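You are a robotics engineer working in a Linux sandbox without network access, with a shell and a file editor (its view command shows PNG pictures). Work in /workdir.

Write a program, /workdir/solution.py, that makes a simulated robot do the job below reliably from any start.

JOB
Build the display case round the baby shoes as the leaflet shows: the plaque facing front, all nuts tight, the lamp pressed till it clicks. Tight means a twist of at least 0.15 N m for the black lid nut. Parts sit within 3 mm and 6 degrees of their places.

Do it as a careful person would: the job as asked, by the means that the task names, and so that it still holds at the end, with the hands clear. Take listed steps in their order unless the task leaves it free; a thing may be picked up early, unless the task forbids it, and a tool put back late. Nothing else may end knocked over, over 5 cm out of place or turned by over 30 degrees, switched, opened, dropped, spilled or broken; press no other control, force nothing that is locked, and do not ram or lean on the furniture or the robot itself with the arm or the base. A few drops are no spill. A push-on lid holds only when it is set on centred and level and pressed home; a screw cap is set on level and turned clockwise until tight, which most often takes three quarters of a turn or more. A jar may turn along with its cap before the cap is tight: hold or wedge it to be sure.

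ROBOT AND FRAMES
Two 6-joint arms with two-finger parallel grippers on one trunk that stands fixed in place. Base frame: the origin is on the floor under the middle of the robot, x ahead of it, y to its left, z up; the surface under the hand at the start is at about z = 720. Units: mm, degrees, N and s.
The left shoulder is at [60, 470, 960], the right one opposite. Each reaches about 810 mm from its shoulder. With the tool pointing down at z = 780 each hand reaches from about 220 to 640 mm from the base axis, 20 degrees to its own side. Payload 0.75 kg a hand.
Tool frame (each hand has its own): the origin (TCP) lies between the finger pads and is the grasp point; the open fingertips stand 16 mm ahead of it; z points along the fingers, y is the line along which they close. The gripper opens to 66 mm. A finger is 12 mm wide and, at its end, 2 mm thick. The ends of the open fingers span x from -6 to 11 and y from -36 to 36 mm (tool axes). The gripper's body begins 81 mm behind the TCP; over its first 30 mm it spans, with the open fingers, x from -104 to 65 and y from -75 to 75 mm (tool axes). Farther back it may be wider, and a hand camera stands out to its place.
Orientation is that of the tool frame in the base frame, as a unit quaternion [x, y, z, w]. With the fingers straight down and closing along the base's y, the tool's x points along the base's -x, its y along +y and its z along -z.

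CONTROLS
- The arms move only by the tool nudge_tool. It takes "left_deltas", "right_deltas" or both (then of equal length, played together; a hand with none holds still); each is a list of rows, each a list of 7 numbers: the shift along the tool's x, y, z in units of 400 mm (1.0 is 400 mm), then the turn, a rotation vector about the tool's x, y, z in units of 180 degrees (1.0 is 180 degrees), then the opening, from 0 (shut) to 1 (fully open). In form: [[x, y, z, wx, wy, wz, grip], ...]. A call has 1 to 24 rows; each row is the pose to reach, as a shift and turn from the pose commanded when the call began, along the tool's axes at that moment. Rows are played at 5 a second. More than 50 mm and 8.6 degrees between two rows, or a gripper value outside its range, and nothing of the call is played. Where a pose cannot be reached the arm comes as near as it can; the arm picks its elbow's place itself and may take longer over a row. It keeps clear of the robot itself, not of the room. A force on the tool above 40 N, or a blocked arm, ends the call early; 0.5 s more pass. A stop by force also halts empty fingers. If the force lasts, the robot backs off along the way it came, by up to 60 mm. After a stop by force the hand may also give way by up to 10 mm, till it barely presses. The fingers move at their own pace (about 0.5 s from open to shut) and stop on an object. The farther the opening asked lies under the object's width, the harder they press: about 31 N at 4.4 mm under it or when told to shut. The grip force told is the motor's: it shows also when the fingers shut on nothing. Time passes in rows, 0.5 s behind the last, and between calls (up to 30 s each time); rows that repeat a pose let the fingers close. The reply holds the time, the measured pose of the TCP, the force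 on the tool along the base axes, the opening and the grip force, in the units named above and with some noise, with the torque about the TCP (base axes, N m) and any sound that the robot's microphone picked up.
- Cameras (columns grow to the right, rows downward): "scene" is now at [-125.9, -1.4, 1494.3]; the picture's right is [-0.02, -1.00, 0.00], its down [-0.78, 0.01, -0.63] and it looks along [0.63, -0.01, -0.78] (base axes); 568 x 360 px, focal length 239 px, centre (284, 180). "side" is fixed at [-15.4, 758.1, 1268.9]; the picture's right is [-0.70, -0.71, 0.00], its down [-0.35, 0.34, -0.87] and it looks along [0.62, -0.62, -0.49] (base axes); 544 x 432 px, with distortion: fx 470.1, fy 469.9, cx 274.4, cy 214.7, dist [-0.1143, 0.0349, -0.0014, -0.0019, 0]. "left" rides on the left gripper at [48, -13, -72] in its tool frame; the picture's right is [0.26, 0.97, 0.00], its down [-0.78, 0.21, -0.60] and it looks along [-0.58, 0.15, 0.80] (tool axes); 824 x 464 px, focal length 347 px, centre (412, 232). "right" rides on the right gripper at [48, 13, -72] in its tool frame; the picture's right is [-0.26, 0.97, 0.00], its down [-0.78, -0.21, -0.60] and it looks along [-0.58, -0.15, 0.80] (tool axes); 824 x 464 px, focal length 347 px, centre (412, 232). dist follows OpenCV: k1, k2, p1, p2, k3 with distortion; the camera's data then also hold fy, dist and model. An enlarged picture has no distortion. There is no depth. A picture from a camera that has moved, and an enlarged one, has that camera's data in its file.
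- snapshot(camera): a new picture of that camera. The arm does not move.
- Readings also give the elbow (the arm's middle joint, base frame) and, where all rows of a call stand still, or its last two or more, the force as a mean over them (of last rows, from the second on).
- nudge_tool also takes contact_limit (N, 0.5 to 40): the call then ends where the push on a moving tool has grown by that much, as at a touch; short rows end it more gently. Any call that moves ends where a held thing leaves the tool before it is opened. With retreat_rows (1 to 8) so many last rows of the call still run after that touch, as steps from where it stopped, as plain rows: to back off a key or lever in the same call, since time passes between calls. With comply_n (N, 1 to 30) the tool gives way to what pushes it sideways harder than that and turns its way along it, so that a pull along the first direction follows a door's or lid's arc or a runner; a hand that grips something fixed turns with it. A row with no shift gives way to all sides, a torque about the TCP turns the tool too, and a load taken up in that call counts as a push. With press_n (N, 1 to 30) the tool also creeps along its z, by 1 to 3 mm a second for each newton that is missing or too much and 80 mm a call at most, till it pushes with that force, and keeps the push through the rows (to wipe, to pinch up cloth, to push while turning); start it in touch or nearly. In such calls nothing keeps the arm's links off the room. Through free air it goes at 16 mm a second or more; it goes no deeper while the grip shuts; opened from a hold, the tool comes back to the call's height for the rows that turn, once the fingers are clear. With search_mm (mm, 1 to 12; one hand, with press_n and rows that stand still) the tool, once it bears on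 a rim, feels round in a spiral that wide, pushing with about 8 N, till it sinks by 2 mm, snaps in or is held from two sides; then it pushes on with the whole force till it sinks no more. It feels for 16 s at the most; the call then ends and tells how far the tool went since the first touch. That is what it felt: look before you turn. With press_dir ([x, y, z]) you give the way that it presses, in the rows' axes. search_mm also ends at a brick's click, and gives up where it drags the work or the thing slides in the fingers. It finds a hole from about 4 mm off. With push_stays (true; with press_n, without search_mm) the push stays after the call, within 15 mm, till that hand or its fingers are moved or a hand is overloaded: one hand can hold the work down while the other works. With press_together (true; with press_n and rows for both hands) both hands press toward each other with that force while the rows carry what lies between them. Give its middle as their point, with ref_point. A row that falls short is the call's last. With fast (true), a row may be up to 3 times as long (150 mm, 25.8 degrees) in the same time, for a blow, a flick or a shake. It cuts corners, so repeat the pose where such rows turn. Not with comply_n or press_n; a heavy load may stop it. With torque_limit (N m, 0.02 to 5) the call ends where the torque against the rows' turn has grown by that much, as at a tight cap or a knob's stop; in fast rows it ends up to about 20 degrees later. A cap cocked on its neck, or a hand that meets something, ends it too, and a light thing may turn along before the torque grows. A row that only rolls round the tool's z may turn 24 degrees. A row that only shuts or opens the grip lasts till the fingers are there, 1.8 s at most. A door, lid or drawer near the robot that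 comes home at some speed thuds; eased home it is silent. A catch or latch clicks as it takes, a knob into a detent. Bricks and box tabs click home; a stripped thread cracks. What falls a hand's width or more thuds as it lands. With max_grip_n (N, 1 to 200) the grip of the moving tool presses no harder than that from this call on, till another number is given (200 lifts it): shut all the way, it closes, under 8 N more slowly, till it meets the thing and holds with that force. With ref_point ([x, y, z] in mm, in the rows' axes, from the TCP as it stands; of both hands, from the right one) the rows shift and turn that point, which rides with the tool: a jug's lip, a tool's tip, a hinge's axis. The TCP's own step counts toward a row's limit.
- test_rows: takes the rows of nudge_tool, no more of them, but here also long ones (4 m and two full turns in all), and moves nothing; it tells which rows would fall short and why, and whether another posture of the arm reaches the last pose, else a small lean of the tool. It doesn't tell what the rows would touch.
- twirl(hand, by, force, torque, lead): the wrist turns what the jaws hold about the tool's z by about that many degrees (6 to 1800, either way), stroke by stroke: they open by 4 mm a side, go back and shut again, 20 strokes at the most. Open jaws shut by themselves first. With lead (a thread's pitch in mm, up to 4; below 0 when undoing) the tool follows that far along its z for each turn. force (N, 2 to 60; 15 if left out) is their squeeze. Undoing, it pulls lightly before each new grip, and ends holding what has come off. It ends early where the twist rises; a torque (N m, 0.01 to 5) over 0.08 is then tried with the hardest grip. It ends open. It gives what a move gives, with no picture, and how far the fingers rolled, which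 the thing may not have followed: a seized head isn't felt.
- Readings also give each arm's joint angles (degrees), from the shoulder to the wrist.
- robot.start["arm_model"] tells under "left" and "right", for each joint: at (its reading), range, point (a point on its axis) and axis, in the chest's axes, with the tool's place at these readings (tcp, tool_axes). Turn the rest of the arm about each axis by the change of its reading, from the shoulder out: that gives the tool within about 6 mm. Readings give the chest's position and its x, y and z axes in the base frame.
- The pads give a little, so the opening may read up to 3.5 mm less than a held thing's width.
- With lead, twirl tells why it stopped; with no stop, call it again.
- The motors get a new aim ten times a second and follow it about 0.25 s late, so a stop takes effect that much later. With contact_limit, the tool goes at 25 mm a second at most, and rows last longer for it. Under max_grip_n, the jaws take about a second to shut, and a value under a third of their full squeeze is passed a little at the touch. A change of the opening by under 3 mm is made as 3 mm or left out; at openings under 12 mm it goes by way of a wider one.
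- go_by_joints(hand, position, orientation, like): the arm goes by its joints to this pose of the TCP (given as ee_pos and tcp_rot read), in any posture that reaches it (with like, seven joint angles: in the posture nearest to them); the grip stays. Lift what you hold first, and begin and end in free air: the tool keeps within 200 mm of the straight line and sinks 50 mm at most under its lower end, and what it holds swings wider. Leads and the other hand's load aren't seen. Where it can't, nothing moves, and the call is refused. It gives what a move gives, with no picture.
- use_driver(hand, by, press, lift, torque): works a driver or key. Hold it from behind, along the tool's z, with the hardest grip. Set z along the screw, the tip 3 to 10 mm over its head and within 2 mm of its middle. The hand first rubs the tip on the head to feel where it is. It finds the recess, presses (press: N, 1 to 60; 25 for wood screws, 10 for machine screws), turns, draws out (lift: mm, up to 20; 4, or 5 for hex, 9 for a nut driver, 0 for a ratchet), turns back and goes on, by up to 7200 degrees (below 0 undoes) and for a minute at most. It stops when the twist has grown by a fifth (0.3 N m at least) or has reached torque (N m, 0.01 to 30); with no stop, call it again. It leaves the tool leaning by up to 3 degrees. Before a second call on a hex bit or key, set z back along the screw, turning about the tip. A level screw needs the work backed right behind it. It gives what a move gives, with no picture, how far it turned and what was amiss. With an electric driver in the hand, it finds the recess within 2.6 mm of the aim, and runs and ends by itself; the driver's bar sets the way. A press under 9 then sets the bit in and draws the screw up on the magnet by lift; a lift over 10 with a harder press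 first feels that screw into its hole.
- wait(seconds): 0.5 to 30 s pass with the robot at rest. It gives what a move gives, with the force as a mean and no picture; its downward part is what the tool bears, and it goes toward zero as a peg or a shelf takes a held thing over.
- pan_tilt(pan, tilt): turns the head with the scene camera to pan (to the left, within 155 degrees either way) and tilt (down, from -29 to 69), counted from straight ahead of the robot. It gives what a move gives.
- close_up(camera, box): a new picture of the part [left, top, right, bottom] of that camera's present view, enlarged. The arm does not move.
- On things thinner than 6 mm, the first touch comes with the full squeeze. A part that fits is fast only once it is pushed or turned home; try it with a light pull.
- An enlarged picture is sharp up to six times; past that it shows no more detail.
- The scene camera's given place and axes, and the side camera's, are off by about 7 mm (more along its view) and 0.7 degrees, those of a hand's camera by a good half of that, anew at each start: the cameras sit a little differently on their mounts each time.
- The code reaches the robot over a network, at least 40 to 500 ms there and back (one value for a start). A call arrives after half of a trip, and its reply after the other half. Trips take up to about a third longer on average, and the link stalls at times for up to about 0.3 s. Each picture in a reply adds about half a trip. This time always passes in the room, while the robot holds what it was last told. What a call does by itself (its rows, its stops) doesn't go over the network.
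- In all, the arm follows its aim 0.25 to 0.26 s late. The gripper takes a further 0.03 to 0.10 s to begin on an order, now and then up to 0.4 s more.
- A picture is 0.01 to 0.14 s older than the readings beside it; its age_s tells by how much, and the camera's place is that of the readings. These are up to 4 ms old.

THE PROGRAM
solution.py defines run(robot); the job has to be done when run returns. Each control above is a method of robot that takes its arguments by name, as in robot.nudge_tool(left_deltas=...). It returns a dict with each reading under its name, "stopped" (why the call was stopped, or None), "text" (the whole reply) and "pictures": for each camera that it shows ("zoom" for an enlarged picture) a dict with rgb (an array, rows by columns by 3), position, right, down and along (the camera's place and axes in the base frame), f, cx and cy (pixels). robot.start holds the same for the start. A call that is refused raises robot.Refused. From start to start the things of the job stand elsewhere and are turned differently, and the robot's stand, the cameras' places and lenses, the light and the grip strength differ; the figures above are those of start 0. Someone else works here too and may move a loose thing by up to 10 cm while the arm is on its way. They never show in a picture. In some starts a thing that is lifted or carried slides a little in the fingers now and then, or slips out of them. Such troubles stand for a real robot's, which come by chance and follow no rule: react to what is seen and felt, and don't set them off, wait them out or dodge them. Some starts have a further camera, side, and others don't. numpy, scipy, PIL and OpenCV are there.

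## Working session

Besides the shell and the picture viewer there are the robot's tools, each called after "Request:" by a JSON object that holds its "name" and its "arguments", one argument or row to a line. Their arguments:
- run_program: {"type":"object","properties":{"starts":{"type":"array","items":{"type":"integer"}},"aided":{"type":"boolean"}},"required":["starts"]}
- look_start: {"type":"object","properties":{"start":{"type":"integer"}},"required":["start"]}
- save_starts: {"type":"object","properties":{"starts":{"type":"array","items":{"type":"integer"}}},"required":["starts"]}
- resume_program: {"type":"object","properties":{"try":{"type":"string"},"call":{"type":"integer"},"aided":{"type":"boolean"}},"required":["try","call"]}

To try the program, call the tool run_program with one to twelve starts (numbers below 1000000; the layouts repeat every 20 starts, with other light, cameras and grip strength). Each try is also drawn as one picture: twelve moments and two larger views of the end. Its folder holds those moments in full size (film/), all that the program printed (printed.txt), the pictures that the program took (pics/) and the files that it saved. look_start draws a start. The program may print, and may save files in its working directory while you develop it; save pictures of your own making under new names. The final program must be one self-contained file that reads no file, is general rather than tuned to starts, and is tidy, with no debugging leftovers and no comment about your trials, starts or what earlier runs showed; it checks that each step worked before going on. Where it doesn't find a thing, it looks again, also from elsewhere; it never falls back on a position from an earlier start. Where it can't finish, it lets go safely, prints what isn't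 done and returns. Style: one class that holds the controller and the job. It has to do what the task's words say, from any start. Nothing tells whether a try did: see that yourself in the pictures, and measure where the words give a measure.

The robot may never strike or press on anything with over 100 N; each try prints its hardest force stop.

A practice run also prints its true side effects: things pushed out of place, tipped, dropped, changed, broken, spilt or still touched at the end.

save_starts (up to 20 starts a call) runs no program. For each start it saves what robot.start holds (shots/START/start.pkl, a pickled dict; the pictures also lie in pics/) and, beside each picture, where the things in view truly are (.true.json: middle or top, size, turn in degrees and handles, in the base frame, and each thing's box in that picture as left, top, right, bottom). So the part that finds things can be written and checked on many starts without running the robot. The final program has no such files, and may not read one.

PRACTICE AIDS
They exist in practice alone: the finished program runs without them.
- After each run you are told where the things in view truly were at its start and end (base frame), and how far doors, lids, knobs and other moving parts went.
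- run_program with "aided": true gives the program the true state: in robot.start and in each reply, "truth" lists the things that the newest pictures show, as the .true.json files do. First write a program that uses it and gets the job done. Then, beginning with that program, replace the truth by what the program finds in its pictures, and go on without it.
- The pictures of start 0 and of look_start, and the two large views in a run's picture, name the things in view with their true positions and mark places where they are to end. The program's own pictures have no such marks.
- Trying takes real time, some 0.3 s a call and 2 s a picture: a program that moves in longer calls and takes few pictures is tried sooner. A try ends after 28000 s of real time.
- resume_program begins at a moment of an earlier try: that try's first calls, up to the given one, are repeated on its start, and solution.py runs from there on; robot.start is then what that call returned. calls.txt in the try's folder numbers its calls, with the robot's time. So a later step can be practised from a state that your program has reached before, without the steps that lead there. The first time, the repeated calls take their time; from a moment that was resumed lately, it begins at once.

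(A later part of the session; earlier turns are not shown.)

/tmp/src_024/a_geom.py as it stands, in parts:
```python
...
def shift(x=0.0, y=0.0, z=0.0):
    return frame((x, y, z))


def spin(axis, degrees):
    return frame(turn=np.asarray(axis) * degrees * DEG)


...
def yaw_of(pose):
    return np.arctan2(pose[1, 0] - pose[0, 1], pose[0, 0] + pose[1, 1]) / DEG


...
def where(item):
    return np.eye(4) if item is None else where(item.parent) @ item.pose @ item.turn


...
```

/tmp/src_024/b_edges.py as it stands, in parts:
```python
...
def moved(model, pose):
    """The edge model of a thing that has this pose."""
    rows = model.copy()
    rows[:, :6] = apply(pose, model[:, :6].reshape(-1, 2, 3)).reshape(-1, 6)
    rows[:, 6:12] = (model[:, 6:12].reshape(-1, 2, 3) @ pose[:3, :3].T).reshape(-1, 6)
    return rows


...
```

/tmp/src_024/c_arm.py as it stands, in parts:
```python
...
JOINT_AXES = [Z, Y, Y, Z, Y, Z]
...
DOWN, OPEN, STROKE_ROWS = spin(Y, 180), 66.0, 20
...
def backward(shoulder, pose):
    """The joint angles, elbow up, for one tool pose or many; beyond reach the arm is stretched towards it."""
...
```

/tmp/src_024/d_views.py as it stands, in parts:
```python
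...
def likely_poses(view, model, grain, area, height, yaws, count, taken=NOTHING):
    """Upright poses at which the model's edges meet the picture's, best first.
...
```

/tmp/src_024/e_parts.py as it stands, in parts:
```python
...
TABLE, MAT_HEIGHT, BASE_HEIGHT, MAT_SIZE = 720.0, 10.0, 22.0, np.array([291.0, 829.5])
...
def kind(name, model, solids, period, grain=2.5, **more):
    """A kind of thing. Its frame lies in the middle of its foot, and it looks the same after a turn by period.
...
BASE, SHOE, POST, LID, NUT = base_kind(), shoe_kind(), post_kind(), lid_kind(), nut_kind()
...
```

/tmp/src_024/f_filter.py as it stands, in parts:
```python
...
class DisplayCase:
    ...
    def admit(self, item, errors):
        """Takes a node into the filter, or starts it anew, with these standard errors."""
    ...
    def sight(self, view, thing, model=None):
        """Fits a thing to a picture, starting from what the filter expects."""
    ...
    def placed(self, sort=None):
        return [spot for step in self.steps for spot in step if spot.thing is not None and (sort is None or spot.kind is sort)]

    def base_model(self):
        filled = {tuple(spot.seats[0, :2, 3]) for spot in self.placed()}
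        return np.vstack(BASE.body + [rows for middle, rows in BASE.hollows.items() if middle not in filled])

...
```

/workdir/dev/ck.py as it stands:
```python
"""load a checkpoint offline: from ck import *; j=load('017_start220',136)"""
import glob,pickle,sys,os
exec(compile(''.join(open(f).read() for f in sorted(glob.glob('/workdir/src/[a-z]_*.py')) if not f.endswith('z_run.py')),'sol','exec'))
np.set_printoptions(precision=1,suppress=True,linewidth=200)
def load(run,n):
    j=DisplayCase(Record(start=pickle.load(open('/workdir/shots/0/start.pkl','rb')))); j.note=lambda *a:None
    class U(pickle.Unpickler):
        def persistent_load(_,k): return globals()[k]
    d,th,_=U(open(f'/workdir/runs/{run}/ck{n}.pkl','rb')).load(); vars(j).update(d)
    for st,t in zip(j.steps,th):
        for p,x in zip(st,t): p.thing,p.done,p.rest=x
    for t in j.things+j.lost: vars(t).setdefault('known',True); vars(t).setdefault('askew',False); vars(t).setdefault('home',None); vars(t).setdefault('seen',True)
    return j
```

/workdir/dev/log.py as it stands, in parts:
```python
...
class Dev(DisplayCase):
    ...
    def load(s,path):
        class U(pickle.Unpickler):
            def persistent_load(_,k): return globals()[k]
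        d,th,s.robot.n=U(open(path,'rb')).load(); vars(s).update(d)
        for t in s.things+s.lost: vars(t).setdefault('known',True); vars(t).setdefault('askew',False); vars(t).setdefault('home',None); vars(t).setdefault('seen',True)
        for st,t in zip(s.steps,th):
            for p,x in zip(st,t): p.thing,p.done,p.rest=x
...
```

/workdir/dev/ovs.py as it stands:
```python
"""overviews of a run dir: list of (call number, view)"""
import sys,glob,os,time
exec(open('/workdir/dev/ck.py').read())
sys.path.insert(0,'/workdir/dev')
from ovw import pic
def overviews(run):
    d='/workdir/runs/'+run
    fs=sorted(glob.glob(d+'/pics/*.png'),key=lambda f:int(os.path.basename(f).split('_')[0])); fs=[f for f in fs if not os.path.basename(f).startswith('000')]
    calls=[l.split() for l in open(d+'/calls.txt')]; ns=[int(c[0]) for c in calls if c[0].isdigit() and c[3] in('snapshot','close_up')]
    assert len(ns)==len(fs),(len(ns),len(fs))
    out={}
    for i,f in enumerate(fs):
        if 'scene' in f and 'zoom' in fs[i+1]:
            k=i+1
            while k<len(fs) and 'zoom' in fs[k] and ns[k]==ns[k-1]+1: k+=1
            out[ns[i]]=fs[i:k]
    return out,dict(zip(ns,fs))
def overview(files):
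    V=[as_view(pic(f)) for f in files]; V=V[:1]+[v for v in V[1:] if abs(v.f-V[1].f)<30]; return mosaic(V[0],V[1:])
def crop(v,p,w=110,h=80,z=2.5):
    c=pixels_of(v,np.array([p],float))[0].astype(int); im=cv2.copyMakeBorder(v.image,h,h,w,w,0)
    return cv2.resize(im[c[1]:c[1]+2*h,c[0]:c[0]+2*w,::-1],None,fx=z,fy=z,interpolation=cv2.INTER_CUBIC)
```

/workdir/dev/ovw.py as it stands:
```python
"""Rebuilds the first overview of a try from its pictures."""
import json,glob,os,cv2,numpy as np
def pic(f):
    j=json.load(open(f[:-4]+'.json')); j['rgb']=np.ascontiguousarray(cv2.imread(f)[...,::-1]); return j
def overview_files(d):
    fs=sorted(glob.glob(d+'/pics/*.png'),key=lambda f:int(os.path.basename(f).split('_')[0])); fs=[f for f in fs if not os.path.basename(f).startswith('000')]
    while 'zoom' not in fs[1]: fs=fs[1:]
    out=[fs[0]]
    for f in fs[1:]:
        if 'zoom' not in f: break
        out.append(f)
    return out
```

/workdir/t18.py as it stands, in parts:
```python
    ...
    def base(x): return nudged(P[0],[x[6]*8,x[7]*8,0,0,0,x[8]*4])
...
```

```bash
cd /workdir; grep -n "PLAN lamp" -B12 -A70 runs/024_start334/log.txt | cut -c1-200 | head -130
```

```text
1409-[1094 t1683]      see left base ok m0.55 n49 [-0.3 -0.6 -0.1 -0.   0.3 -0.4] sd [0.2 0.2 0.9 0.2 0.2 0.1]
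1410-[1094 t1683]      see left post ok m0.80 n24 [-0.  -0.3  0.5  0.1 -0.1 -0.1] sd [0.7 0.2 0.5 0.2 0.3 0.3]
1411-[1094 t1683]      see left post ok m0.66 n72 [ 0.2 -0.2 -0.9 -0.3  0.   0. ] sd [0.2 0.1 0.5 0.1 0.1 0.2]
1412-[1094 t1683]      see left nut ok m0.70 n101 [-0.8  0.2  0.2  0.4 -0.8 -1.6] sd [0.1 0.1 0.2 0.4 0.5 0.9]
1413-[1096 t1686]   stroke 22.15 1491.32 z [-0.3  0.2 -0.3  0.  -0.  -0. ] gap 21.0 [-4.1, 7.2, -0.7] [-0.02, -0.01, 0.24] None
1414-[1099 t1689]      see scene base ok m0.65 n82 [-0.5  0.6  0.6 -0.  -0.  -0.1] sd [0.4 0.1 0.7 0.1 0.1 0.1]
1415-[1099 t1689]      see scene nut ok m0.84 n61 [ 1.2  0.1 -1.6 -0.1 -0.5  0. ] sd [2.7 0.2 3.9 0.7 0.7 1. ]
1416-[1100 t1689]      see left base ok m0.59 n71 [ 0.3  1.1 -0.   0.1  0.1  0.2] sd [0.1 0.1 0.3 0.1 0.2 0.1]
1417-[1100 t1689]      see left post ok m0.68 n69 [ 0.2 -0.2 -0.4  0.2 -0.2 -0.1] sd [0.7 0.2 0.7 0.1 0.3 0.3]
1418-[1100 t1689]      see left post NO m0.30 n19 [-0.2 -0.  -0.   0.  -0.  -0. ] sd [0.3 0.9 1.  0.3 0.3 0.3]
1419-[1100 t1689]      see left post ok m0.75 n37 [ 0.1 -0.3 -0.3  0.  -0.   0.1] sd [0.3 0.1 0.8 0.1 0.2 0.2]
1420-[1100 t1689]      see left nut ok m0.77 n101 [-0.2 -0.2 -0.3 -0.2 -0.4  0.8] sd [0.2 0.1 0.4 0.5 0.5 0.9]
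1421:[1100 t1689] PLAN lamp [ 0.   0.  81.5] left tilt -30.0 hold [ 0.   0.  19.5] cost 2.09  
1422-[1102 t1694]      see left base ok m0.74 n46 [ 0.5 -1.1  0.1  0.  -0.4 -0.1] sd [0.5 0.4 0.9 0.2 0.2 0.2]
1423-[1102 t1694]      see left post ok m0.89 n28 [ 0.3 -0.3 -0.4 -0.   0.1  0.1] sd [0.5 0.5 0.8 0.3 0.3 0.3]
1424-[1102 t1694]      see left lamp ok m0.87 n88 [-4.2 -1.3 -0.2 -5.7  6.6  0. ] sd [0.2 0.1 0.4 0.4 0.4 0.9]
1425-[1104 t1696]      see left base NO m0.62 n6 [ 0.5  0.1  0.4 -0.  -0.   0. ] sd [0.6 0.8 0.9 0.2 0.2 0.2]
1426-[1104 t1696]      see left lamp ok m0.92 n79 [-0.4  0.2 -2.4 -1.1  0.2  0. ] sd [0.2 0.2 0.2 0.5 0.4 0.8]
1427-[1107 t1701]   closed off [ 0.9  1.8  0.5 -0.2 -0.2 -0.3] gap 36.8 force 27.7 [0. 0. 0.]
1428-[1109 t1702]      see left base ok m0.63 n14 [ 0.9  0.1  0.3 -0.  -0.1  0.1] sd [0.6 0.8 1.  0.2 0.2 0.2]
1429-[1109 t1702]      see left lamp ok m0.64 n67 [-0.1 -0.2 -1.7 -0.7 -0.7 -0. ] sd [0.2 0.3 0.2 0.7 0.7 0.9]
1430-[1111 t1708]      see scene base ok m0.64 n85 [-0.7  0.1  0.6 -0.  -0.1  0. ] sd [0.4 0.1 0.6 0.1 0.1 0.1]
1431-[1111 t1708]      see scene lid ok m0.78 n206 [-0.3 -0.2 -0.4 -0.1  0.   0.2] sd [0.2 0.1 0.3 0.1 0.1 0.1]
1432-[1111 t1708]      see scene lamp ok m0.67 n37 [ 0.7  2.6  1.6 -0.1 -0.4 -0.1] sd [0.7 3.2 3.8 0.8 0.8 1. ]
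1433-[1112 t1708]      see left base NO m0.39 n33 [-1.   0.5  0.4  0.1  0.2  0. ] sd [0.2 0.2 0.3 0.1 0.2 0.1]
1434-[1112 t1708]      see left post ok m0.80 n108 [-1.9 -0.5 -1.9  0.1  0.  -0.3] sd [0.4 0.5 0.7 0.3 0.2 0.3]
1435-[1112 t1708]      see left post ok m0.58 n89 [-0.8  0.2 -0.9 -0.1  0.1  0.1] sd [0.4 0.4 0.8 0.2 0.2 0.3]
1436-[1112 t1708]      see left lid ok m0.70 n87 [ 0.4  0.3  0.5  0.2 -0.   0.1] sd [0.1 0.2 0.1 0.1 0.2 0.1]
1437-[1112 t1708]      see left lamp ok m0.75 n67 [-0.2 -0.2 -0.1 -0.7  0.3  0.1] sd [0.2 0.2 0.2 0.5 0.6 0.9]
1438-[1114 t1710]      see scene base ok m0.62 n86 [-0.4  0.1  0.5 -0.  -0.1  0.1] sd [0.4 0.1 0.6 0.1 0.1 0.1]
1439-[1114 t1710]      see scene lid ok m0.73 n188 [ 0.  -0.1 -0.2 -0.1  0.  -0. ] sd [0.2 0.1 0.3 0.1 0.1 0.1]
1440-[1114 t1710]      see scene lamp ok m0.66 n38 [-0.9 -4.9 -5.6  0.   0.3 -0.1] sd [0.6 3.  3.6 0.6 0.6 1. ]
1441-[1115 t1710]      see left base NO m0.38 n35 [ 0.2 -0.2  0.4 -0.1 -0.1  0. ] sd [0.2 0.2 0.2 0.1 0.1 0.1]
1442-[1115 t1710]      see left post ok m0.80 n111 [-0.5 -1.  -1.2  0.1 -0.   0. ] sd [0.3 0.4 0.6 0.2 0.2 0.2]
1443-[1115 t1710]      see left post ok m0.59 n89 [-0.4  0.2 -1.3  0.   0.2  0.1] sd [0.3 0.4 0.7 0.2 0.2 0.3]
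1444-[1115 t1710]      see left lid ok m0.75 n89 [ 0.2  0.1  0.6  0.  -0.2 -0. ] sd [0.1 0.1 0.1 0.1 0.1 0.1]
1445-[1115 t1710]      see left lamp ok m0.69 n67 [ 0.  -0.1  0.  -0.4  0.   0. ] sd [0.2 0.2 0.2 0.5 0.5 0.9]
1446-[1118 t1714]   hop 0 aim [0. 0.] landed [ 0.4 -1.8  5.6] F [2.3, -1.1, 10.1] grip [ 0.2 -0.   2.   1.5 -0.5  0. ]
1447-[1121 t1718]   hop 1 aim [0. 0.] landed [ 0.4 -1.7  5.2] F [1.0, 0.8, 10.4] grip [ 0.2 -0.   2.   1.5 -0.5  0. ]
1448-[1124 t1722]   hop 2 aim [0. 0.] landed [ 0.5 -1.1  4.9] F [-1.9, 3.6, 8.4] grip [ 0.2 -0.   2.   1.5 -0.5  0. ]
1449-[1128 t1725]      see scene base ok m0.62 n86 [-0.3  0.   0.4 -0.  -0.1  0.1] sd [0.4 0.1 0.6 0.1 0.1 0.1]
1450-[1128 t1725]      see scene lamp ok m0.79 n38 [ -8.1  -9.9 -12.8  -2.2  16.3   0.1] sd [0.7 3.  3.7 0.7 0.8 1. ]
1451-[1129 t1725]      see left base NO m0.43 n32 [-0.   0.4  0.4  0.1 -0.   0. ] sd [0.2 0.2 0.2 0.1 0.2 0.1]
1452-[1129 t1725]      see left post ok m0.78 n106 [-0.7 -0.7 -1.2  0.   0.  -0.1] sd [0.3 0.4 0.5 0.2 0.2 0.2]
1453-[1129 t1725]      see left post ok m0.68 n79 [-0.2  0.6 -0.1 -0.  -0.2  0.1] sd [0.3 0.4 0.7 0.2 0.2 0.2]
1454-[1129 t1725]      see left lamp ok m0.47 n82 [ 0.2 -0.7  2.5 -1.  -1.4 -0.1] sd [0.1 0.2 0.2 0.4 0.3 0.9]
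1455-[1129 t1725]   hop 3 aim [0.  0.1] landed [ 0.7 -5.3 -1.8] F [-2.9, 5.6, 0.6] grip [ 0.2 -0.1  3.6  2.2 14.8  0.2]
1456-[1130 t1728]   lower 0.5 [-3.7  5.8  8.5 -1.3 -1.1  0.4] F [-0.5, 0.6, -4.8]
1457-[1132 t1730]      see scene base ok m0.58 n94 [-5.5  9.8  0.5 -0.  -0.1  0.7] sd [0.4 0.1 0.6 0.1 0.1 0.1]
1458-[1132 t1730]      see scene lamp ok m0.66 n34 [-1.3 -0.8 -0.1 -1.9 16.7  0.1] sd [0.6 3.6 4.8 0.6 0.8 1. ]
1459-[1133 t1730]      see left base ok m0.48 n23 [ 0.7 -1.5 -1.  -0.2 -0.1  0.2] sd [0.4 0.5 0.7 0.2 0.2 0.1]
1460-[1133 t1730]      see left post NO m0.06 n32 [ 0.3 -0.3  0.4 -0.1 -0.1  0. ] sd [0.5 0.4 1.1 0.3 0.3 0.3]
1461-[1133 t1730]      see left post ok m0.70 n100 [ 0.2 -0.5  0.6  0.2  0.   0. ] sd [0.4 0.5 0.6 0.2 0.2 0.3]
1462-[1133 t1730]      see left lamp ok m0.53 n88 [-3.1 -0.6  3.   0.8 -4.7 -0.1] sd [0.1 0.1 0.2 0.4 0.2 0.8]
1463-[1133 t1730]   lower -4.5 [  1.1  -5.4   7.6 -13.1  -2.   -0.7] F [1.0, -0.3, 6.5]
1464-[1135 t1733]      see scene base NO m0.12 n80 [ 9.4  0.5  0.   0.   0.  -1.3] sd [0.6 0.6 1.  0.1 0.1 0.1]
1465-[1135 t1733]      see scene lid NO m0.23 n211 [-0.4 -0.   1.2  0.1 -0.  -0.1] sd [0.3 0.1 0.4 0.1 0.1 0.1]
1466-[1135 t1733]      see scene lamp NO m0.34 n28 [-1.7  2.9  5.  -0.   1.1 -0.1] sd [0.4 3.9 5.3 0.7 1.4 1. ]
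1467-[1136 t1733]      see left base NO m0.01 n18 [-0.7 -0.2  0.1 -0.   0.1 -0. ] sd [0.4 0.7 0.8 0.2 0.2 0.2]
1468-[1136 t1733]      see left post NO m0.08 n35 [ 0.3 -0.4  0.   0.1  0.1 -0.1] sd [0.6 0.7 1.2 0.3 0.3 0.3]
1469-[1136 t1733]      see left post NO m0.19 n41 [ 0.1 -0.   1.   0.1 -0.2 -0.1] sd [0.5 0.7 0.9 0.3 0.3 0.3]
1470-[1136 t1733]      see left lid ok m0.31 n214 [-0.4 -1.1 -0.4  0.6  0.1  1.1] sd [0.1 0.1 0.1 0.1 0.1 0.1]
1471-[1136 t1733]      see left lamp ok m0.59 n87 [-3.2 -1.  -1.3 -3.7 13.7  0.3] sd [0.1 0.1 0.2 0.2 0.2 0.8]
1472-[1139 t1738]   hop 0 aim [0. 0.] landed [-44.2  80.8   2.1] F [-2.8, 4.9, 11.7] grip [-0.1 -0.1  1.8  2.8 40.8  0.6]
1473-[1140 t1742]   lower 0.5 [-43.1  78.9   9.2  -0.5  -0.4   0.5] F [-3.6, 5.4, 14.9]
1474-[1142 t1746]      see scene base NO m0.11 n82 [ 9.8 -0.3 -0.1  0.  -0.  -1.4] sd [0.7 0.5 1.1 0.1 0.1 0.1]
1475-[1142 t1746]      see scene lamp NO m0.36 n40 [-1.2  3.7  1.3 -0.9  9.2  0.2] sd [0.3 3.1 4.6 0.6 1.  1. ]
1476-[1143 t1746]      see left base NO m0.00 n42 [-0.3 -0.2  0.  -0.   0.  -0. ] sd [0.6 0.8 0.8 0.2 0.2 0.3]
1477-[1143 t1746]      see left post NO m0.09 n127 [-1.3  0.2 -0.5 -0.1 -0.   0.2] sd [0.5 0.5 0.5 0.3 0.2 0.3]
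1478-[1143 t1746]      see left lamp NO m0.26 n90 [-1.6 -0.5  0.2 -1.   5.8 -0.1] sd [0.2 0.1 0.2 0.3 0.4 0.9]
1479-[1143 t1746]   lower -4.5 [-38.3  75.5  10.3  -1.7  -1.2   0.4] F [0.1, 2.7, 17.9]
1480-[1145 t1749]      see scene base NO m0.12 n82 [ 9.7  0.4 -0.1  0.   0.  -1.3] sd [0.6 0.4 1.  0.1 0.1 0.1]
1481-[1145 t1749]      see scene lid NO m0.23 n207 [-1.9  0.9  1.4  0.  -0.2 -0. ] sd [0.3 0.1 0.4 0.1 0.1 0.1]
1482-[1145 t1749]      see scene lamp NO m0.36 n34 [-1.6 -0.1 -3.5 -0.2  1.1 -0. ] sd [0.4 3.4 4.9 0.6 1.2 1. ]
1483-[1146 t1749]      see left base NO m0.01 n44 [-0.2  0.   0.   0.   0.   0. ] sd [0.6 0.6 0.9 0.2 0.2 0.3]
1484-[1146 t1749]      see left post NO m0.13 n41 [-0.2 -0.2  0.1  0.1  0.1  0. ] sd [0.7 0.7 0.9 0.3 0.3 0.4]
1485-[1146 t1749]      see left post NO m0.17 n32 [-0.7 -1.4  0.2 -0.2  0.2  0.2] sd [0.4 0.7 1.1 0.3 0.3 0.4]
1486-[1146 t1749]      see left lid ok m0.38 n76 [-1.   1.3  1.6  0.1 -0.1  1.1] sd [0.3 0.2 0.4 0.2 0.2 0.1]
1487-[1146 t1749]      see left lamp ok m0.46 n82 [-8.5 -1.2  3.8 -3.  26.4 -0.2] sd [0.1 0.1 0.2 0.3 0.4 0.9]
1488-[1147 t1751]    CALL nudge_tool {} stopped None left hand out of reach, approached as far as the arm can: row 4 (row 4: joint 2, 5 at its end (1 is at the shoulder); short by 5.0 mm and 2.0 degre
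1489-[1149 t1754]   hop 0 aim [0. 0.] landed [-69.7 158.5  -1.6] F [-4.7, 17.9, 11.1] grip [-1.4  0.1 -1.4  2.6 67.3  1.3]
1490-[1151 t1761]   lower 0.5 [-67.5 152.8   3.1  -0.4  -1.3   0.5] F [-0.3, 9.7, 8.2]
1491-[1151 t1761] seated [-67.5 152.8   3.1  -0.4  -1.3   0.5]
```

View /workdir/runs/024_start334/film.png

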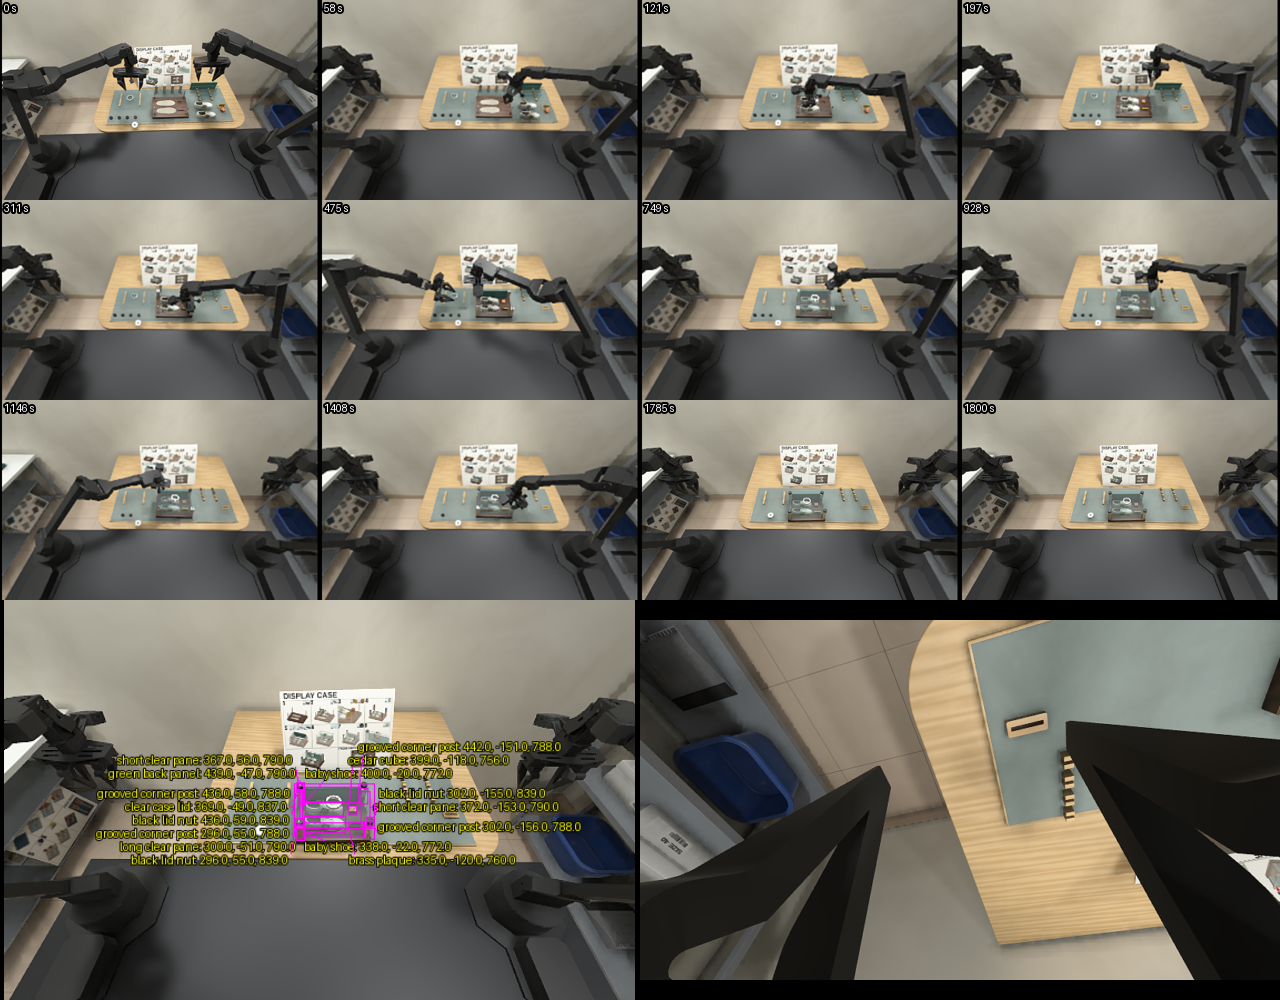

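```bash
cd /workdir; python3 dev/sheet.py /tmp/a.jpg runs/024_start334 1114 1115 1128 1129 1132 1133 1135 1136 1142 1143 -c 2 -s 0.75; grep -nE "hop|lower|seated|closed off|PLAN" runs/024_start*/log.txt | awk -F: '{f=$1} /PLAN lamp/{on[f]=1} on[f]' | cut -d/ -f2- | sed 's/log.txt:[0-9]*://; s/024_start//' | cut -c1-150 | grep -v "^334"
```

```text
320/[1392 t1932] PLAN lamp [ 0.   0.  81.5] left tilt 5.0 hold [ 0.   0.  17.5] cost 1.66  
320/[1399 t1944]   closed off [ 1.9  0.2 -0.5 -0.2  0.2 -0.2] gap 36.3 force 29.7 [0. 0. 0.]
320/[1410 t1956]   hop 0 aim [0. 0.] landed [ 0.1  0.3 -1. ] F [-6.6, 5.9, -0.8] grip [ 0.4 -0.1 -2.6  0.1  0.2 -0. ]
320/[1411 t1958]   lower 0.5 [-0.8 -0.3  2.8 -0.2 -0.1  0.1] F [4.9, -4.8, 8.2]
320/[1411 t1958] seated [-0.8 -0.3  2.8 -0.2 -0.1  0.1]
321/[1044 t1464] PLAN lamp [ 0.   0.  81.5] left tilt 30.0 hold [ 0.   0.  19.5] cost 2.5  
321/[1053 t1482]   closed off [ 0.1 -0.9 -1.1  0.2  0.1  0.3] gap 36.0 force 30.6 [0. 0. 0.]
321/[1064 t1493]   hop 0 aim [0. 0.] landed [-0.6  0.3  1.5] F [-0.9, 1.3, 3.8] grip [ 0.4 -0.4 -2.1  0.1 -1.1  0. ]
321/[1065 t1494]   lower 0.5 [ 0.1 -0.1  4.7 -0.1  0.   0.1] F [-1.2, 2.0, 7.4]
321/[1065 t1494] seated [ 0.1 -0.1  4.7 -0.1  0.   0.1]
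323/[1148 t1745] PLAN lamp [ 0.   0.  81.5] left tilt -20.0 hold [ 0.   0.  18.9] cost 2.06  
323/[1155 t1757]   closed off [-2.5 -0.   0.2 -0.  -0.3  0. ] gap 36.5 force 29.0 [0. 0. 0.]
323/[1166 t1769]   hop 0 aim [-0.  0.] landed [-0.2  0.4 -0.4] F [-3.4, 2.5, 1.2] grip [-0.5 -0.  -0.7 -0.4 -0.4 -0. ]
323/[1167 t1771]   lower 0.5 [-0.4 -0.6  3.1 -0.1 -0.4 -0.3] F [-3.8, 4.7, 4.2]
323/[1167 t1771] seated [-0.4 -0.6  3.1 -0.1 -0.4 -0.3]
324/[1049 t1698] PLAN lamp [ 0.   0.  81.5] left tilt 0.0 hold [ 0.  0. 17.] cost 1.35  
324/[1056 t1710]   closed off [-0.1 -0.2 -0.4 -0.  -0.   0.1] gap 36.5 force 25.1 [0. 0. 0.]
324/[1067 t1723]   hop 0 aim [0. 0.] landed [ 0.4 -0.9 -0.2] F [0.3, 0.6, 1.9] grip [-0.1 -0.1 -3.9 -0.1  0.4  0. ]
324/[1068 t1725]   lower 0.5 [ 0.6 -1.   4.4 -0.2 -0.2  0.2] F [2.1, -4.7, 7.9]
324/[1068 t1725] seated [ 0.6 -1.   4.4 -0.2 -0.2  0.2]
326/[1076 t1444] PLAN lamp [ 0.   0.  81.5] left tilt -30.0 hold [ 0.   0.  19.5] cost 2.14  
326/[1083 t1453]   closed off [ 1.5  0.8 -0.   0.   0.1 -0.2] gap 36.5 force 23.7 [0. 0. 0.]
326/[1094 t1463]   hop 0 aim [0. 0.] landed [ 0.2  0.2 -1.7] F [1.9, -1.4, 1.3] grip [ 1.4 -0.1 -0.1  0.3  0.4  0. ]
326/[1095 t1464]   lower 0.5 [-0.1  0.3  3.2 -0.3 -0.1  0.1] F [-2.3, 3.9, 3.9]
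326/[1095 t1464] seated [-0.1  0.3  3.2 -0.3 -0.1  0.1]
327/[1052 t1455] PLAN lamp [ 0.   0.  81.5] left tilt 0.0 hold [ 0.  0. 17.] cost 1.37  
327/[1059 t1466]   closed off [ 0.1 -0.6  0.6  0.2 -0.1  0.2] gap 36.4 force 32.8 [0. 0. 0.]
327/[1070 t1477]   hop 0 aim [0. 0.] landed [ 0.4 -0.8  4.5] F [1.2, 0.0, 10.0] grip [ 0.6 -0.1 -0.7  0.3  0.3  0. ]
327/[1073 t1480]   hop 1 aim [-0.1  0.2] landed [ 0.5 -0.2  1.1] F [0.4, -1.4, 2.4] grip [ 0.6 -0.1 -0.7  0.3  0.3  0. ]
327/[1074 t1481]   lower 0.5 [ 0.5 -0.2  2.6 -0.3 -0.3  0.2] F [1.5, -1.0, 5.5]
327/[1074 t1481] seated [ 0.5 -0.2  2.6 -0.3 -0.3  0.2]
328/[1084 t1445] PLAN lamp [ 0.   0.  81.5] left tilt -20.0 hold [ 0.   0.  18.9] cost 1.99  
328/[1091 t1454]   closed off [-1.2  0.1 -0.2 -0.2  0.1 -0.3] gap 36.2 force 32.7 [0. 0. 0.]
328/[1103 t1470]   hop 0 aim [0. 0.] landed [-0.1 -0.1  1.6] F [0.5, -2.5, 1.9] grip [-0.3  0.  -1.1 -0.  -0.2  0. ]
328/[1104 t1472]   lower 0.5 [-0.5  0.1  3.8 -0.2 -0.1 -0. ] F [-5.6, 9.2, 1.9]
328/[1104 t1472] seated [-0.5  0.1  3.8 -0.2 -0.1 -0. ]
329/[1058 t1592] PLAN lamp [ 0.   0.  81.5] left tilt 35.0 hold [ 0.   0.  19.8] cost 2.85  
329/[1066 t1610]   closed off [-0.4 -0.  -0.5 -0.1 -0.   0.4] gap 36.2 force 28.5 [0. 0. 0.]
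329/[1077 t1623]   hop 0 aim [0. 0.] landed [-0.2 -0.3  0.3] F [0.0, 0.3, 0.9] grip [-1.2 -0.2  0.8 -0.2 -1.8 -0. ]
329/[1078 t1624]   lower 0.5 [ 0.  -0.1  3.7 -0.1  0.2  0.2] F [-0.7, 2.6, 7.7]
329/[1078 t1624] seated [ 0.  -0.1  3.7 -0.1  0.2  0.2]
332/[1046 t1768] PLAN lamp [ 0.   0.  81.5] left tilt -30.0 hold [ 0.   0.  19.5] cost 1.91  
332/[1053 t1780]   closed off [-0.1  0.  -2.  -0.  -0.3 -0.1] gap 36.2 force 32.7 [0. 0. 0.]
332/[1065 t1798]   hop 0 aim [0. 0.] landed [ 2.1 -2.6  6.2] F [-0.5, 0.5, 7.7] grip [ 0.  -0.  -2.1  0.3 -0.3  0. ]
332/[1068 t1802]   hop 1 aim [0. 0.] landed [ 1.4 -1.5  6.3] F [-1.1, 1.5, 8.0] grip [ 0.  -0.  -2.1  0.3 -0.3  0. ]
332/[1071 t1806]   hop 2 aim [0. 0.] landed [-0.7  0.1 -0.8] F [0.1, -0.3, 1.3] grip [ 0.  -0.  -2.1  0.3 -0.3  0. ]
332/[1072 t1808]   lower 0.5 [-0.8 -0.1  3.3 -0.1  0.1 -0.3] F [-6.1, 6.7, 8.3]
332/[1072 t1808] seated [-0.8 -0.1  3.3 -0.1  0.1 -0.3]
336/[1007 t1705] PLAN lamp [ 0.   0.  81.5] left tilt -30.0 hold [ 0.   0.  19.5] cost 2.14  
336/[1014 t1717]   closed off [-0.1 -0.6 -0.8  0.1  0.   0. ] gap 36.9 force 23.7 [0. 0. 0.]
336/[1026 t1734]   hop 0 aim [0. 0.] landed [ 0.  -0.3  4.1] F [1.2, -1.1, 8.8] grip [ 0.6 -0.1 -0.8  0.6  1.4 -0. ]
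336/[1029 t1738]   hop 1 aim [-0.   0.3] landed [-0.1 -0.7  4.3] F [-2.0, 3.5, 4.9] grip [ 0.6 -0.1 -0.8  0.6  1.4 -0. ]
336/[1032 t1742]   hop 2 aim [-0.   0.3] landed [ 0.1 -0.6  4.7] F [-1.0, 1.8, 2.3] grip [ 0.6 -0.1 -0.8  0.6  1.4 -0. ]
336/[1037 t1746]   hop 3 aim [-0.1  0.5] landed [ 0.8 -5.  -0.7] F [-1.8, 1.7, 1.0] grip [-0.4 -0.1  1.7  0.6 15.6  0. ]
336/[1038 t1749]   lower 0.5 [-8.1 10.5 15.2 -1.9 -1.1  0.4] F [-0.8, 2.2, 5.0]
336/[1041 t1751]   lower -4.5 [-4.9  8.6 15.8 11.3  0.5  0.2] F [2.5, -0.4, 11.8]
336/[1047 t1759]   hop 0 aim [0. 0.] landed [ 0.1 -0.4  3.7] F [-0.6, 0.8, 2.1] grip [ 0.1 -0.  -0.2  0.3  1.4 -0.1]
336/[1050 t1762]   hop 1 aim [-0.2  0.2] landed [ 0.1 -0.9  2.6] F [-1.4, 1.9, 1.2] grip [ 0.1 -0.  -0.2  0.3  1.4 -0.1]
336/[1053 t1766]   hop 2 aim [-0.   0.3] landed [-0.6 -0.3  3.4] F [-0.7, 0.9, 0.7] grip [ 0.1 -0.  -0.2  0.3  1.4 -0.1]
336/[1058 t1770]   hop 3 aim [0.1 0.4] landed [ 0.8 -0.   1.1] F [-1.8, 2.4, 0.7] grip [-0.1 -0.   0.1  0.2  2.3 -0.1]
336/[1059 t1773]   lower 0.5 [-0.5 -0.2  2.4 -0.1 -0.1 -0.2] F [-7.4, 12.3, 2.2]
336/[1059 t1773] seated [-0.5 -0.2  2.4 -0.1 -0.1 -0.2]
337/[1066 t1659] PLAN lamp [ 0.   0.  81.5] right tilt 0.0 hold [ 0.  0. 17.] cost 1.17  
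337/[1075 t1675]   closed off [ 2.5 -0.2  0.8 -0.1  0.2  0. ] gap 36.3 force 32.8 [0. 0. 0.]
337/[1086 t1688]   hop 0 aim [-0.  0.] landed [0.  0.7 2.7] F [0.5, -0.4, 1.6] grip [ 1.6  0.  -0.8 -0.2 -0.1 -0. ]
337/[1089 t1692]   hop 1 aim [-0.1 -0.3] landed [ 0.1 -0.4  3.5] F [-3.9, -4.8, 0.4] grip [ 1.6  0.  -0.8 -0.2 -0.1 -0. ]
337/[1092 t1696]   hop 2 aim [-0.3  0. ] landed [0.5 0.8 4.7] F [-0.1, -2.2, 3.4] grip [ 1.6  0.  -0.8 -0.2 -0.1 -0. ]
337/[1097 t1699]   hop 3 aim [-0.5 -0.1] landed [0.1 0.3 4.1] F [-1.1, -0.3, 2.0] grip [ 1.5 -0.  -0.5 -0.1 -0.3 -0. ]
337/[1100 t1703]   hop 4 aim [-0.7 -0.1] landed [-0.5  0.4  2.8] F [0.6, 0.4, 1.7] grip [ 1.5 -0.  -0.5 -0.1 -0.3 -0. ]
337/[1103 t1707]   hop 5 aim [-0.4 -0.5] landed [ 0.5 -0.2  4.1] F [-1.3, -1.2, 1.7] grip [ 1.5 -0.  -0.5 -0.1 -0.3 -0. ]
337/[1106 t1710]   hop 6 aim [-0.7 -0.4] landed [ 0.2 -0.2  2.2] F [-2.0, -3.1, 1.2] grip [ 1.5 -0.  -0.5 -0.1 -0.3 -0. ]
337/[1107 t1712]   lower 0.5 [ 0.2  1.   3.2  0.4 -0.4 -0. ] F [0.9, 1.0, 1.4]
337/[1107 t1712] seated [ 0.2  1.   3.2  0.4 -0.4 -0. ]
```

View /tmp/a.jpg

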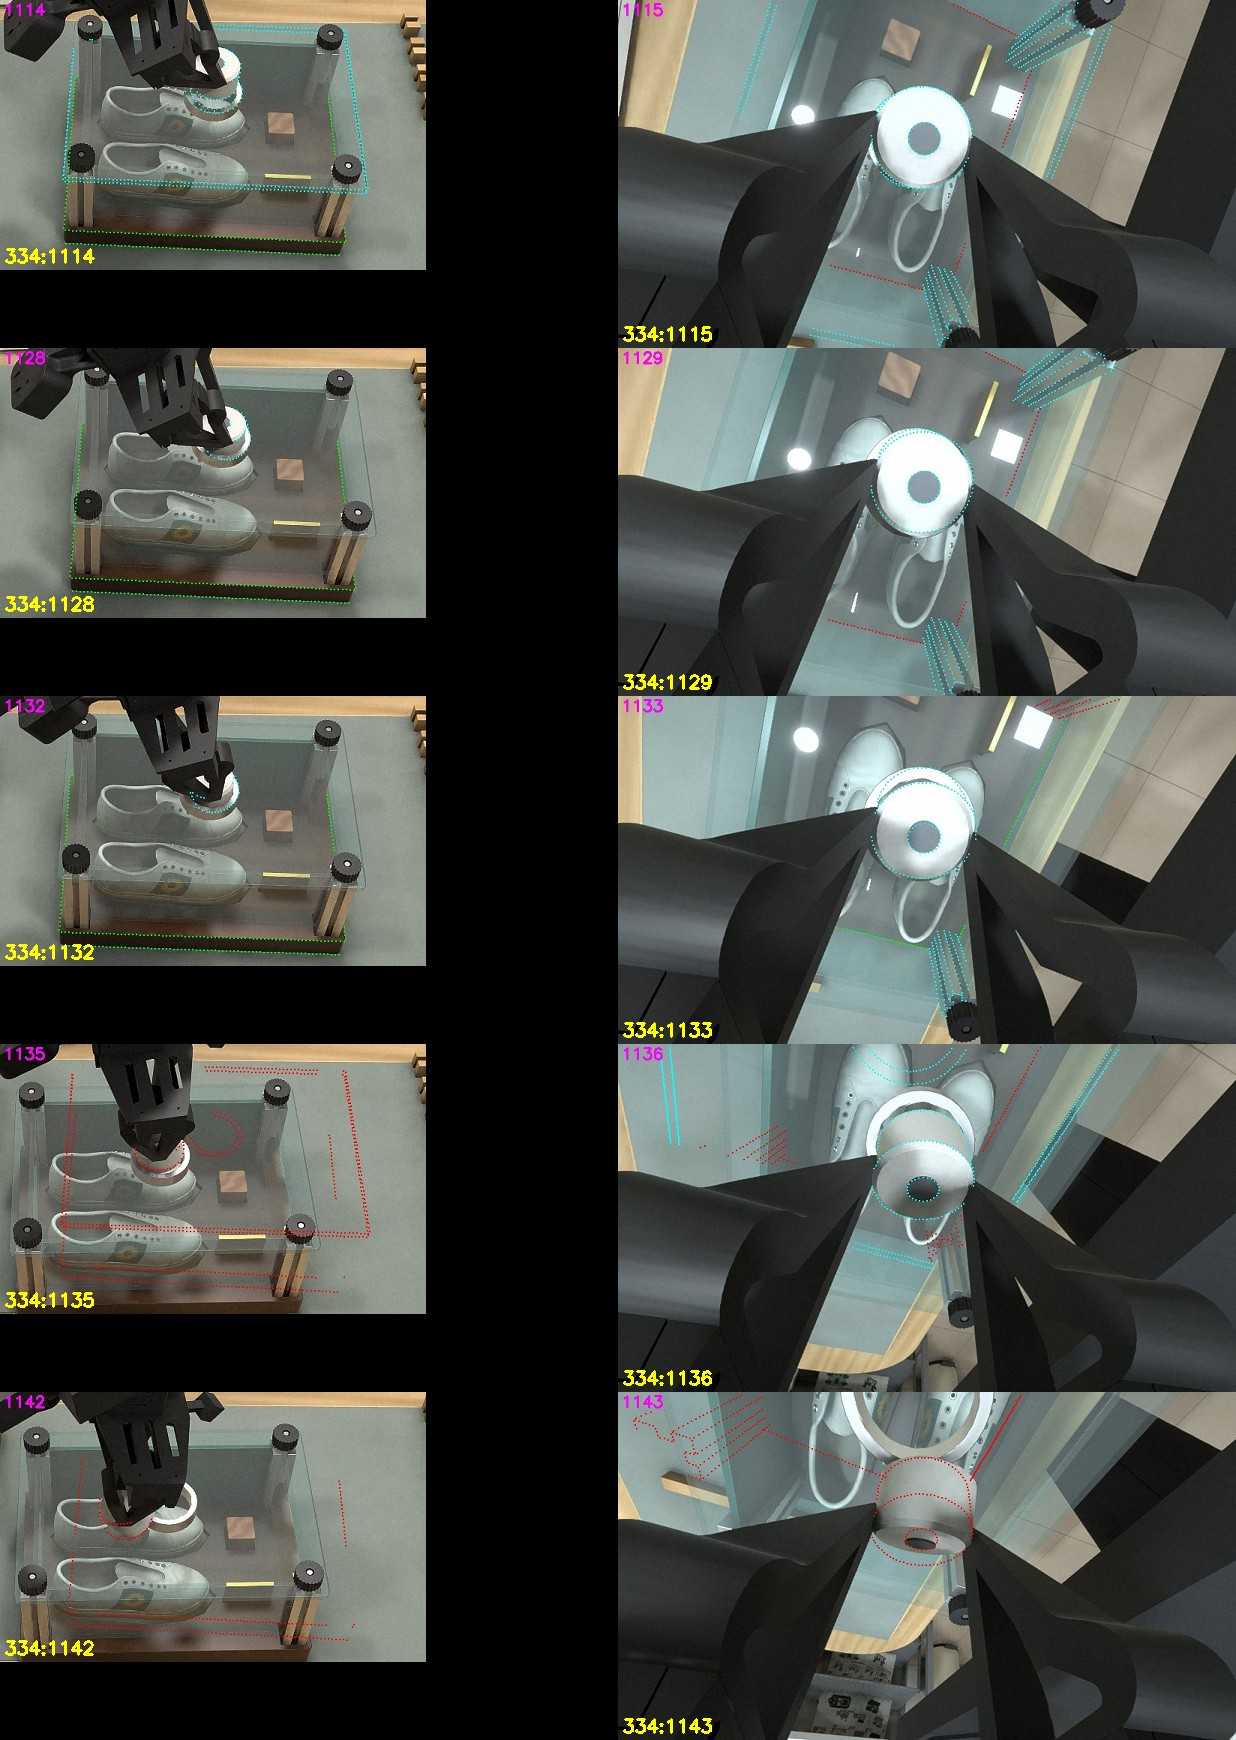

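```bash
cd /workdir; sed -n 1492,1530p runs/024_start334/log.txt | cut -c1-170; ls runs/024_start334/ck* | tail -3; cat > /tmp/t10.py <<'E'
exec(open('/workdir/dev/ovs.py').read())
run='024_start334'; o,_=overviews(run); print(list(o))
j=load(run,1100); k=[k for k in o if k>1150][0]; v=overview(o[k]); v.camera=j.head
for a in j.arms:
    a.joints=backward(a.shoulder,shift(300,520*a.side,1020)@DOWN)
    for s,ax,q in zip(a.seats,JOINT_AXES,a.joints): s.turn=spin(ax,q)
v.pose=where(v.camera); model=j.base_model(); print(where(j.base)[:3,3],yaw_of(where(j.base)))
for pose in likely_poses(v, model, BASE.grain, [(250, -350), (700, 350)], TABLE + MAT_HEIGHT + BASE_HEIGHT, yaw_of(where(j.base)) + np.arange(-60, 61, 6), 12):
    j.base.pose=pose; f=j.sight(v, j.admit(j.base, [8, 8, 0.1, 0.03, 0.03, 4]), model); print(pose[:3,3],yaw_of(pose),f.match,f.support)
j.base.pose=shift(369,-49,752)@spin(Z,2); f=j.sight(v, j.admit(j.base, [8, 8, 0.1, 0.03, 0.03, 4]), model); print('true',f.match,f.support,f.step)
E
python3 /tmp/t10.py
```

```text
[1156 t1766]      see scene base NO m0.12 n70 [10.4 -0.2 -0.1  0.   0.  -2. ] sd [0.7 0.7 1.1 0.1 0.1 0.1]
[1156 t1766]      see scene lamp NO m0.21 n12 [ 0.9 -1.6  1.4  0.3  0.2 -0. ] sd [0.8 4.2 6.  1.1 1.  1. ]
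[1157 t1766]      see left lamp NO m0.20 n85 [-0.4 -1.9  0.3 -0.3 -0.6  0.1] sd [0.3 0.1 0.2 0.3 0.2 0.9]
[1160 t1773]      see scene base NO m0.11 n82 [10.6  1.2 -0.   0.   0.  -1.8] sd [0.7 0.4 1.1 0.1 0.1 0.1]
[1160 t1773]      see scene lamp NO m0.22 n92 [ 0.9 -0.  -3.   0.8 -1.  -0.2] sd [0.3 1.8 2.6 0.7 0.6 1. ]
[1162 t1778]      see right base NO m0.11 n53 [-3.7  1.3 -2.2  0.3  0.3 -0.1] sd [0.5 0.5 0.8 0.2 0.2 0.2]
[1162 t1778]      see right post NO m0.23 n105 [ 5.   3.8  1.5 -0.2  0.   1. ] sd [1.7 1.3 0.9 0.3 0.3 0.4]
[1162 t1778]      see right post NO m0.14 n106 [-1.   0.3 -0.2 -0.3  0.   0.3] sd [1.8 0.4 1.1 0.3 0.3 0.5]
[1162 t1778]      see right post NO m0.33 n43 [-1.   1.6  0.5  0.   0.1  0.4] sd [1.3 1.6 1.7 0.3 0.2 0.5]
[1162 t1778]      see right post NO m0.19 n112 [-0.5  2.8 -0.5 -0.  -0.   0.3] sd [1.1 0.2 1.1 0.2 0.3 0.4]
[1162 t1778]      see right lamp NO m0.17 n93 [-1.2  1.5  0.5 -1.4  1.2 -0. ] sd [0.2 0.9 0.8 0.6 0.6 1. ]
[1162 t1778] SETBACK the lamp is gone from where it was put
[1172 t1785] SETBACK the base is not in sight
[1173 t1785]      see scene base NO m0.35 n79 [-19.8   6.8  -0.2  -0.   -0.    2.4] sd [0.5 0.2 0.9 0.1 0.1 0.1]
[1180 t1785] SETBACK the base is not in sight
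[1181 t1785]      see scene base NO m0.40 n68 [-19.6  -2.   -0.   -0.    0.    2.3] sd [0.5 0.3 0.9 0.1 0.1 0.1]
[1188 t1785] SETBACK the base is not in sight
[1189 t1785]      see scene base NO m0.39 n69 [-19.4  -4.5  -0.1  -0.   -0.    2.4] sd [0.5 0.3 0.9 0.1 0.1 0.1]
[1196 t1785] SETBACK the base is not in sight
[1196 t1785] FAIL the base is not in sight
[1196 t1785] END cpu 99.61
runs/024_start334/ck80.pkl
runs/024_start334/ck890.pkl
runs/024_start334/ck997.pkl
[5, 1166, 1174, 1182, 1190]
[403.9 -96.7 751.9] -2.2575832948111296
[ 316. -284.  752.] -2.2575832948111296 0.3610348590978542 31.28702791098869
[316.  206.7 752. ] -2.2575832948111296 0.2629573438735995 23.04024976233647
[316.  -38.7 752. ] -2.2575832948111296 0.4031840122487392 28.356778651151597
[ 316. -314.  752.] -2.2575832948111296 0.3487290389732268 30.960424123070563
[679.   15.3 752. ] 3.742416705188871 0.49304881849592763 22.472431887216164
[316.   81.3 752. ] -2.2575832948111296 0.3735343884917334 26.341611802248064
[316.   39.3 752. ] -2.2575832948111296 0.35149280898337665 24.950889362148338
[685.  -44.7 752. ] 3.742416705188871 0.38545982940277584 19.27299147013879
[ 316. -248.  752.] -2.2575832948111296 0.30184432092122215 26.750206642988232
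[ 316. -152.  752.] -2.2575832948111296 0.33126914190009726 28.819396136565732
[382.  -44.7 752. ] 3.742416705188871 0.5107152476464667 34.90001037020596
[673.   63.3 752. ] 3.742416705188871 0.42527110414322167 19.84711114279192
true 0.4736640671784601 29.82038785186209 [ 7.8  4.8  1.2 -0.  -0.  -0.3]
```

```bash
cd /workdir; cat > /tmp/t10.py <<'E'
exec(open('/workdir/dev/ovs.py').read())
def test(run,after):
    o,_=overviews(run); k=[k for k in o if k>after][0]
    ck=max(c for c in (int(f.split('ck')[-1][:-4]) for f in glob.glob('/workdir/runs/'+run+'/ck*.pkl')) if c<k)
    j=load(run,ck); v=overview(o[k]); v.camera=j.head
    for a in j.arms:
        a.joints=backward(a.shoulder,shift(300,520*a.side,1020)@DOWN)
        for s,ax,q in zip(a.seats,JOINT_AXES,a.joints): s.turn=spin(ax,q)
    v.pose=where(v.camera); print(run,k,len(j.placed()),where(j.base)[:3,3],yaw_of(where(j.base))); y0=yaw_of(where(j.base))
    for name,model in (('base',j.base_model()),('mark',np.vstack([j.base_model()]+[moved(s.kind.mark,s.seats[0]) for s in j.placed(POST)+j.placed(LID)+j.placed(NUT)])),
        ('all',np.vstack([j.base_model()]+[moved(s.kind.mark,s.seats[0]) for s in j.placed() if not s.kind.pane]))):
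        t=time.time(); R=[]
        for pose in likely_poses(v, model, BASE.grain, [(250, -350), (700, 350)], TABLE + MAT_HEIGHT + BASE_HEIGHT, y0+3 + np.arange(-60, 61, 6), 5):
            j.base.pose=pose; f=j.sight(v, j.admit(j.base, [8, 8, 0.1, 0.03, 0.03, 4]), model); R.append((pose[:2,3].round().tolist(),round(float(f.match),2),round(f.support)))
        print('  ',name,R,f'{time.time()-t:.0f}s',flush=True)
test('024_start334',1150); test('024_start324',600); test('024_start326',300); test('023_start312',340)
E
python3 /tmp/t10.py
```

```text
024_start334 1166 17 [403.9 -96.7 751.9] -2.2575832948111296
   base [([316.0, 207.0], 0.32, 28), ([316.0, -45.0], 0.4, 27), ([316.0, -290.0], 0.35, 32), ([382.0, -45.0], 0.53, 33), ([316.0, 75.0], 0.36, 25)] 0s
   mark [([376.0, -45.0], 0.65, 166), ([316.0, -39.0], 0.24, 58), ([685.0, -87.0], 0.33, 67), ([679.0, -45.0], 0.27, 49), ([625.0, -69.0], 0.26, 64)] 1s
   all [([376.0, -45.0], 0.62, 194), ([316.0, -45.0], 0.23, 68), ([691.0, -105.0], 0.28, 102), ([637.0, 21.0], 0.2, 66), ([667.0, -69.0], 0.21, 50)] 1s
024_start324 832 15 [404.6  61.  751.9] -0.47785388097498643
   base [([406.0, 63.0], 0.81, 52), ([316.0, 57.0], 0.44, 31), ([316.0, -176.0], 0.32, 29), ([316.0, 303.0], 0.33, 30), ([316.0, -105.0], 0.35, 26)] 0s
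   mark [([406.0, 63.0], 0.77, 203), ([619.0, 15.0], 0.21, 43), ([316.0, 267.0], 0.19, 52), ([655.0, 117.0], 0.17, 35), ([505.0, 81.0], 0.22, 51)] 1s
   all [([406.0, 63.0], 0.74, 249), ([607.0, -45.0], 0.19, 55), ([697.0, -93.0], 0.21, 74), ([697.0, 9.0], 0.28, 63), ([637.0, 87.0], 0.18, 61)] 1s
024_start326 312 8 [451.5 -40.3 752. ] 0.4474111618334825
   base [([454.0, -39.0], 0.84, 68), ([352.0, 195.0], 0.31, 31), ([352.0, 225.0], 0.28, 30), ([352.0, -39.0], 0.35, 31), ([340.0, -63.0], 0.28, 22)] 0s
   mark [([448.0, -39.0], 0.81, 191), ([412.0, -39.0], 0.25, 60), ([583.0, -51.0], 0.29, 57), ([352.0, 231.0], 0.2, 65), ([358.0, 195.0], 0.21, 62)] 1s
   all [([454.0, -39.0], 0.76, 242), ([553.0, -21.0], 0.25, 70), ([583.0, -51.0], 0.28, 71), ([322.0, -69.0], 0.17, 60), ([340.0, 147.0], 0.17, 50)] 1s
023_start312 362 6 [452.8  82.6 751.9] -0.5242214194874298
   base [([454.0, 87.0], 0.75, 89), ([454.0, 45.0], 0.38, 42), ([358.0, 333.0], 0.27, 38), ([334.0, 93.0], 0.27, 35), ([358.0, 81.0], 0.28, 34)] 0s
   mark [([454.0, 81.0], 0.78, 148), ([505.0, 93.0], 0.24, 48), ([346.0, 93.0], 0.17, 33), ([412.0, 81.0], 0.34, 66), ([454.0, 117.0], 0.43, 95)] 0s
   all [([454.0, 81.0], 0.72, 173), ([352.0, 165.0], 0.17, 50), ([643.0, 177.0], 0.12, 31), ([346.0, 51.0], 0.18, 50), ([346.0, 81.0], 0.15, 43)] 1s
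```

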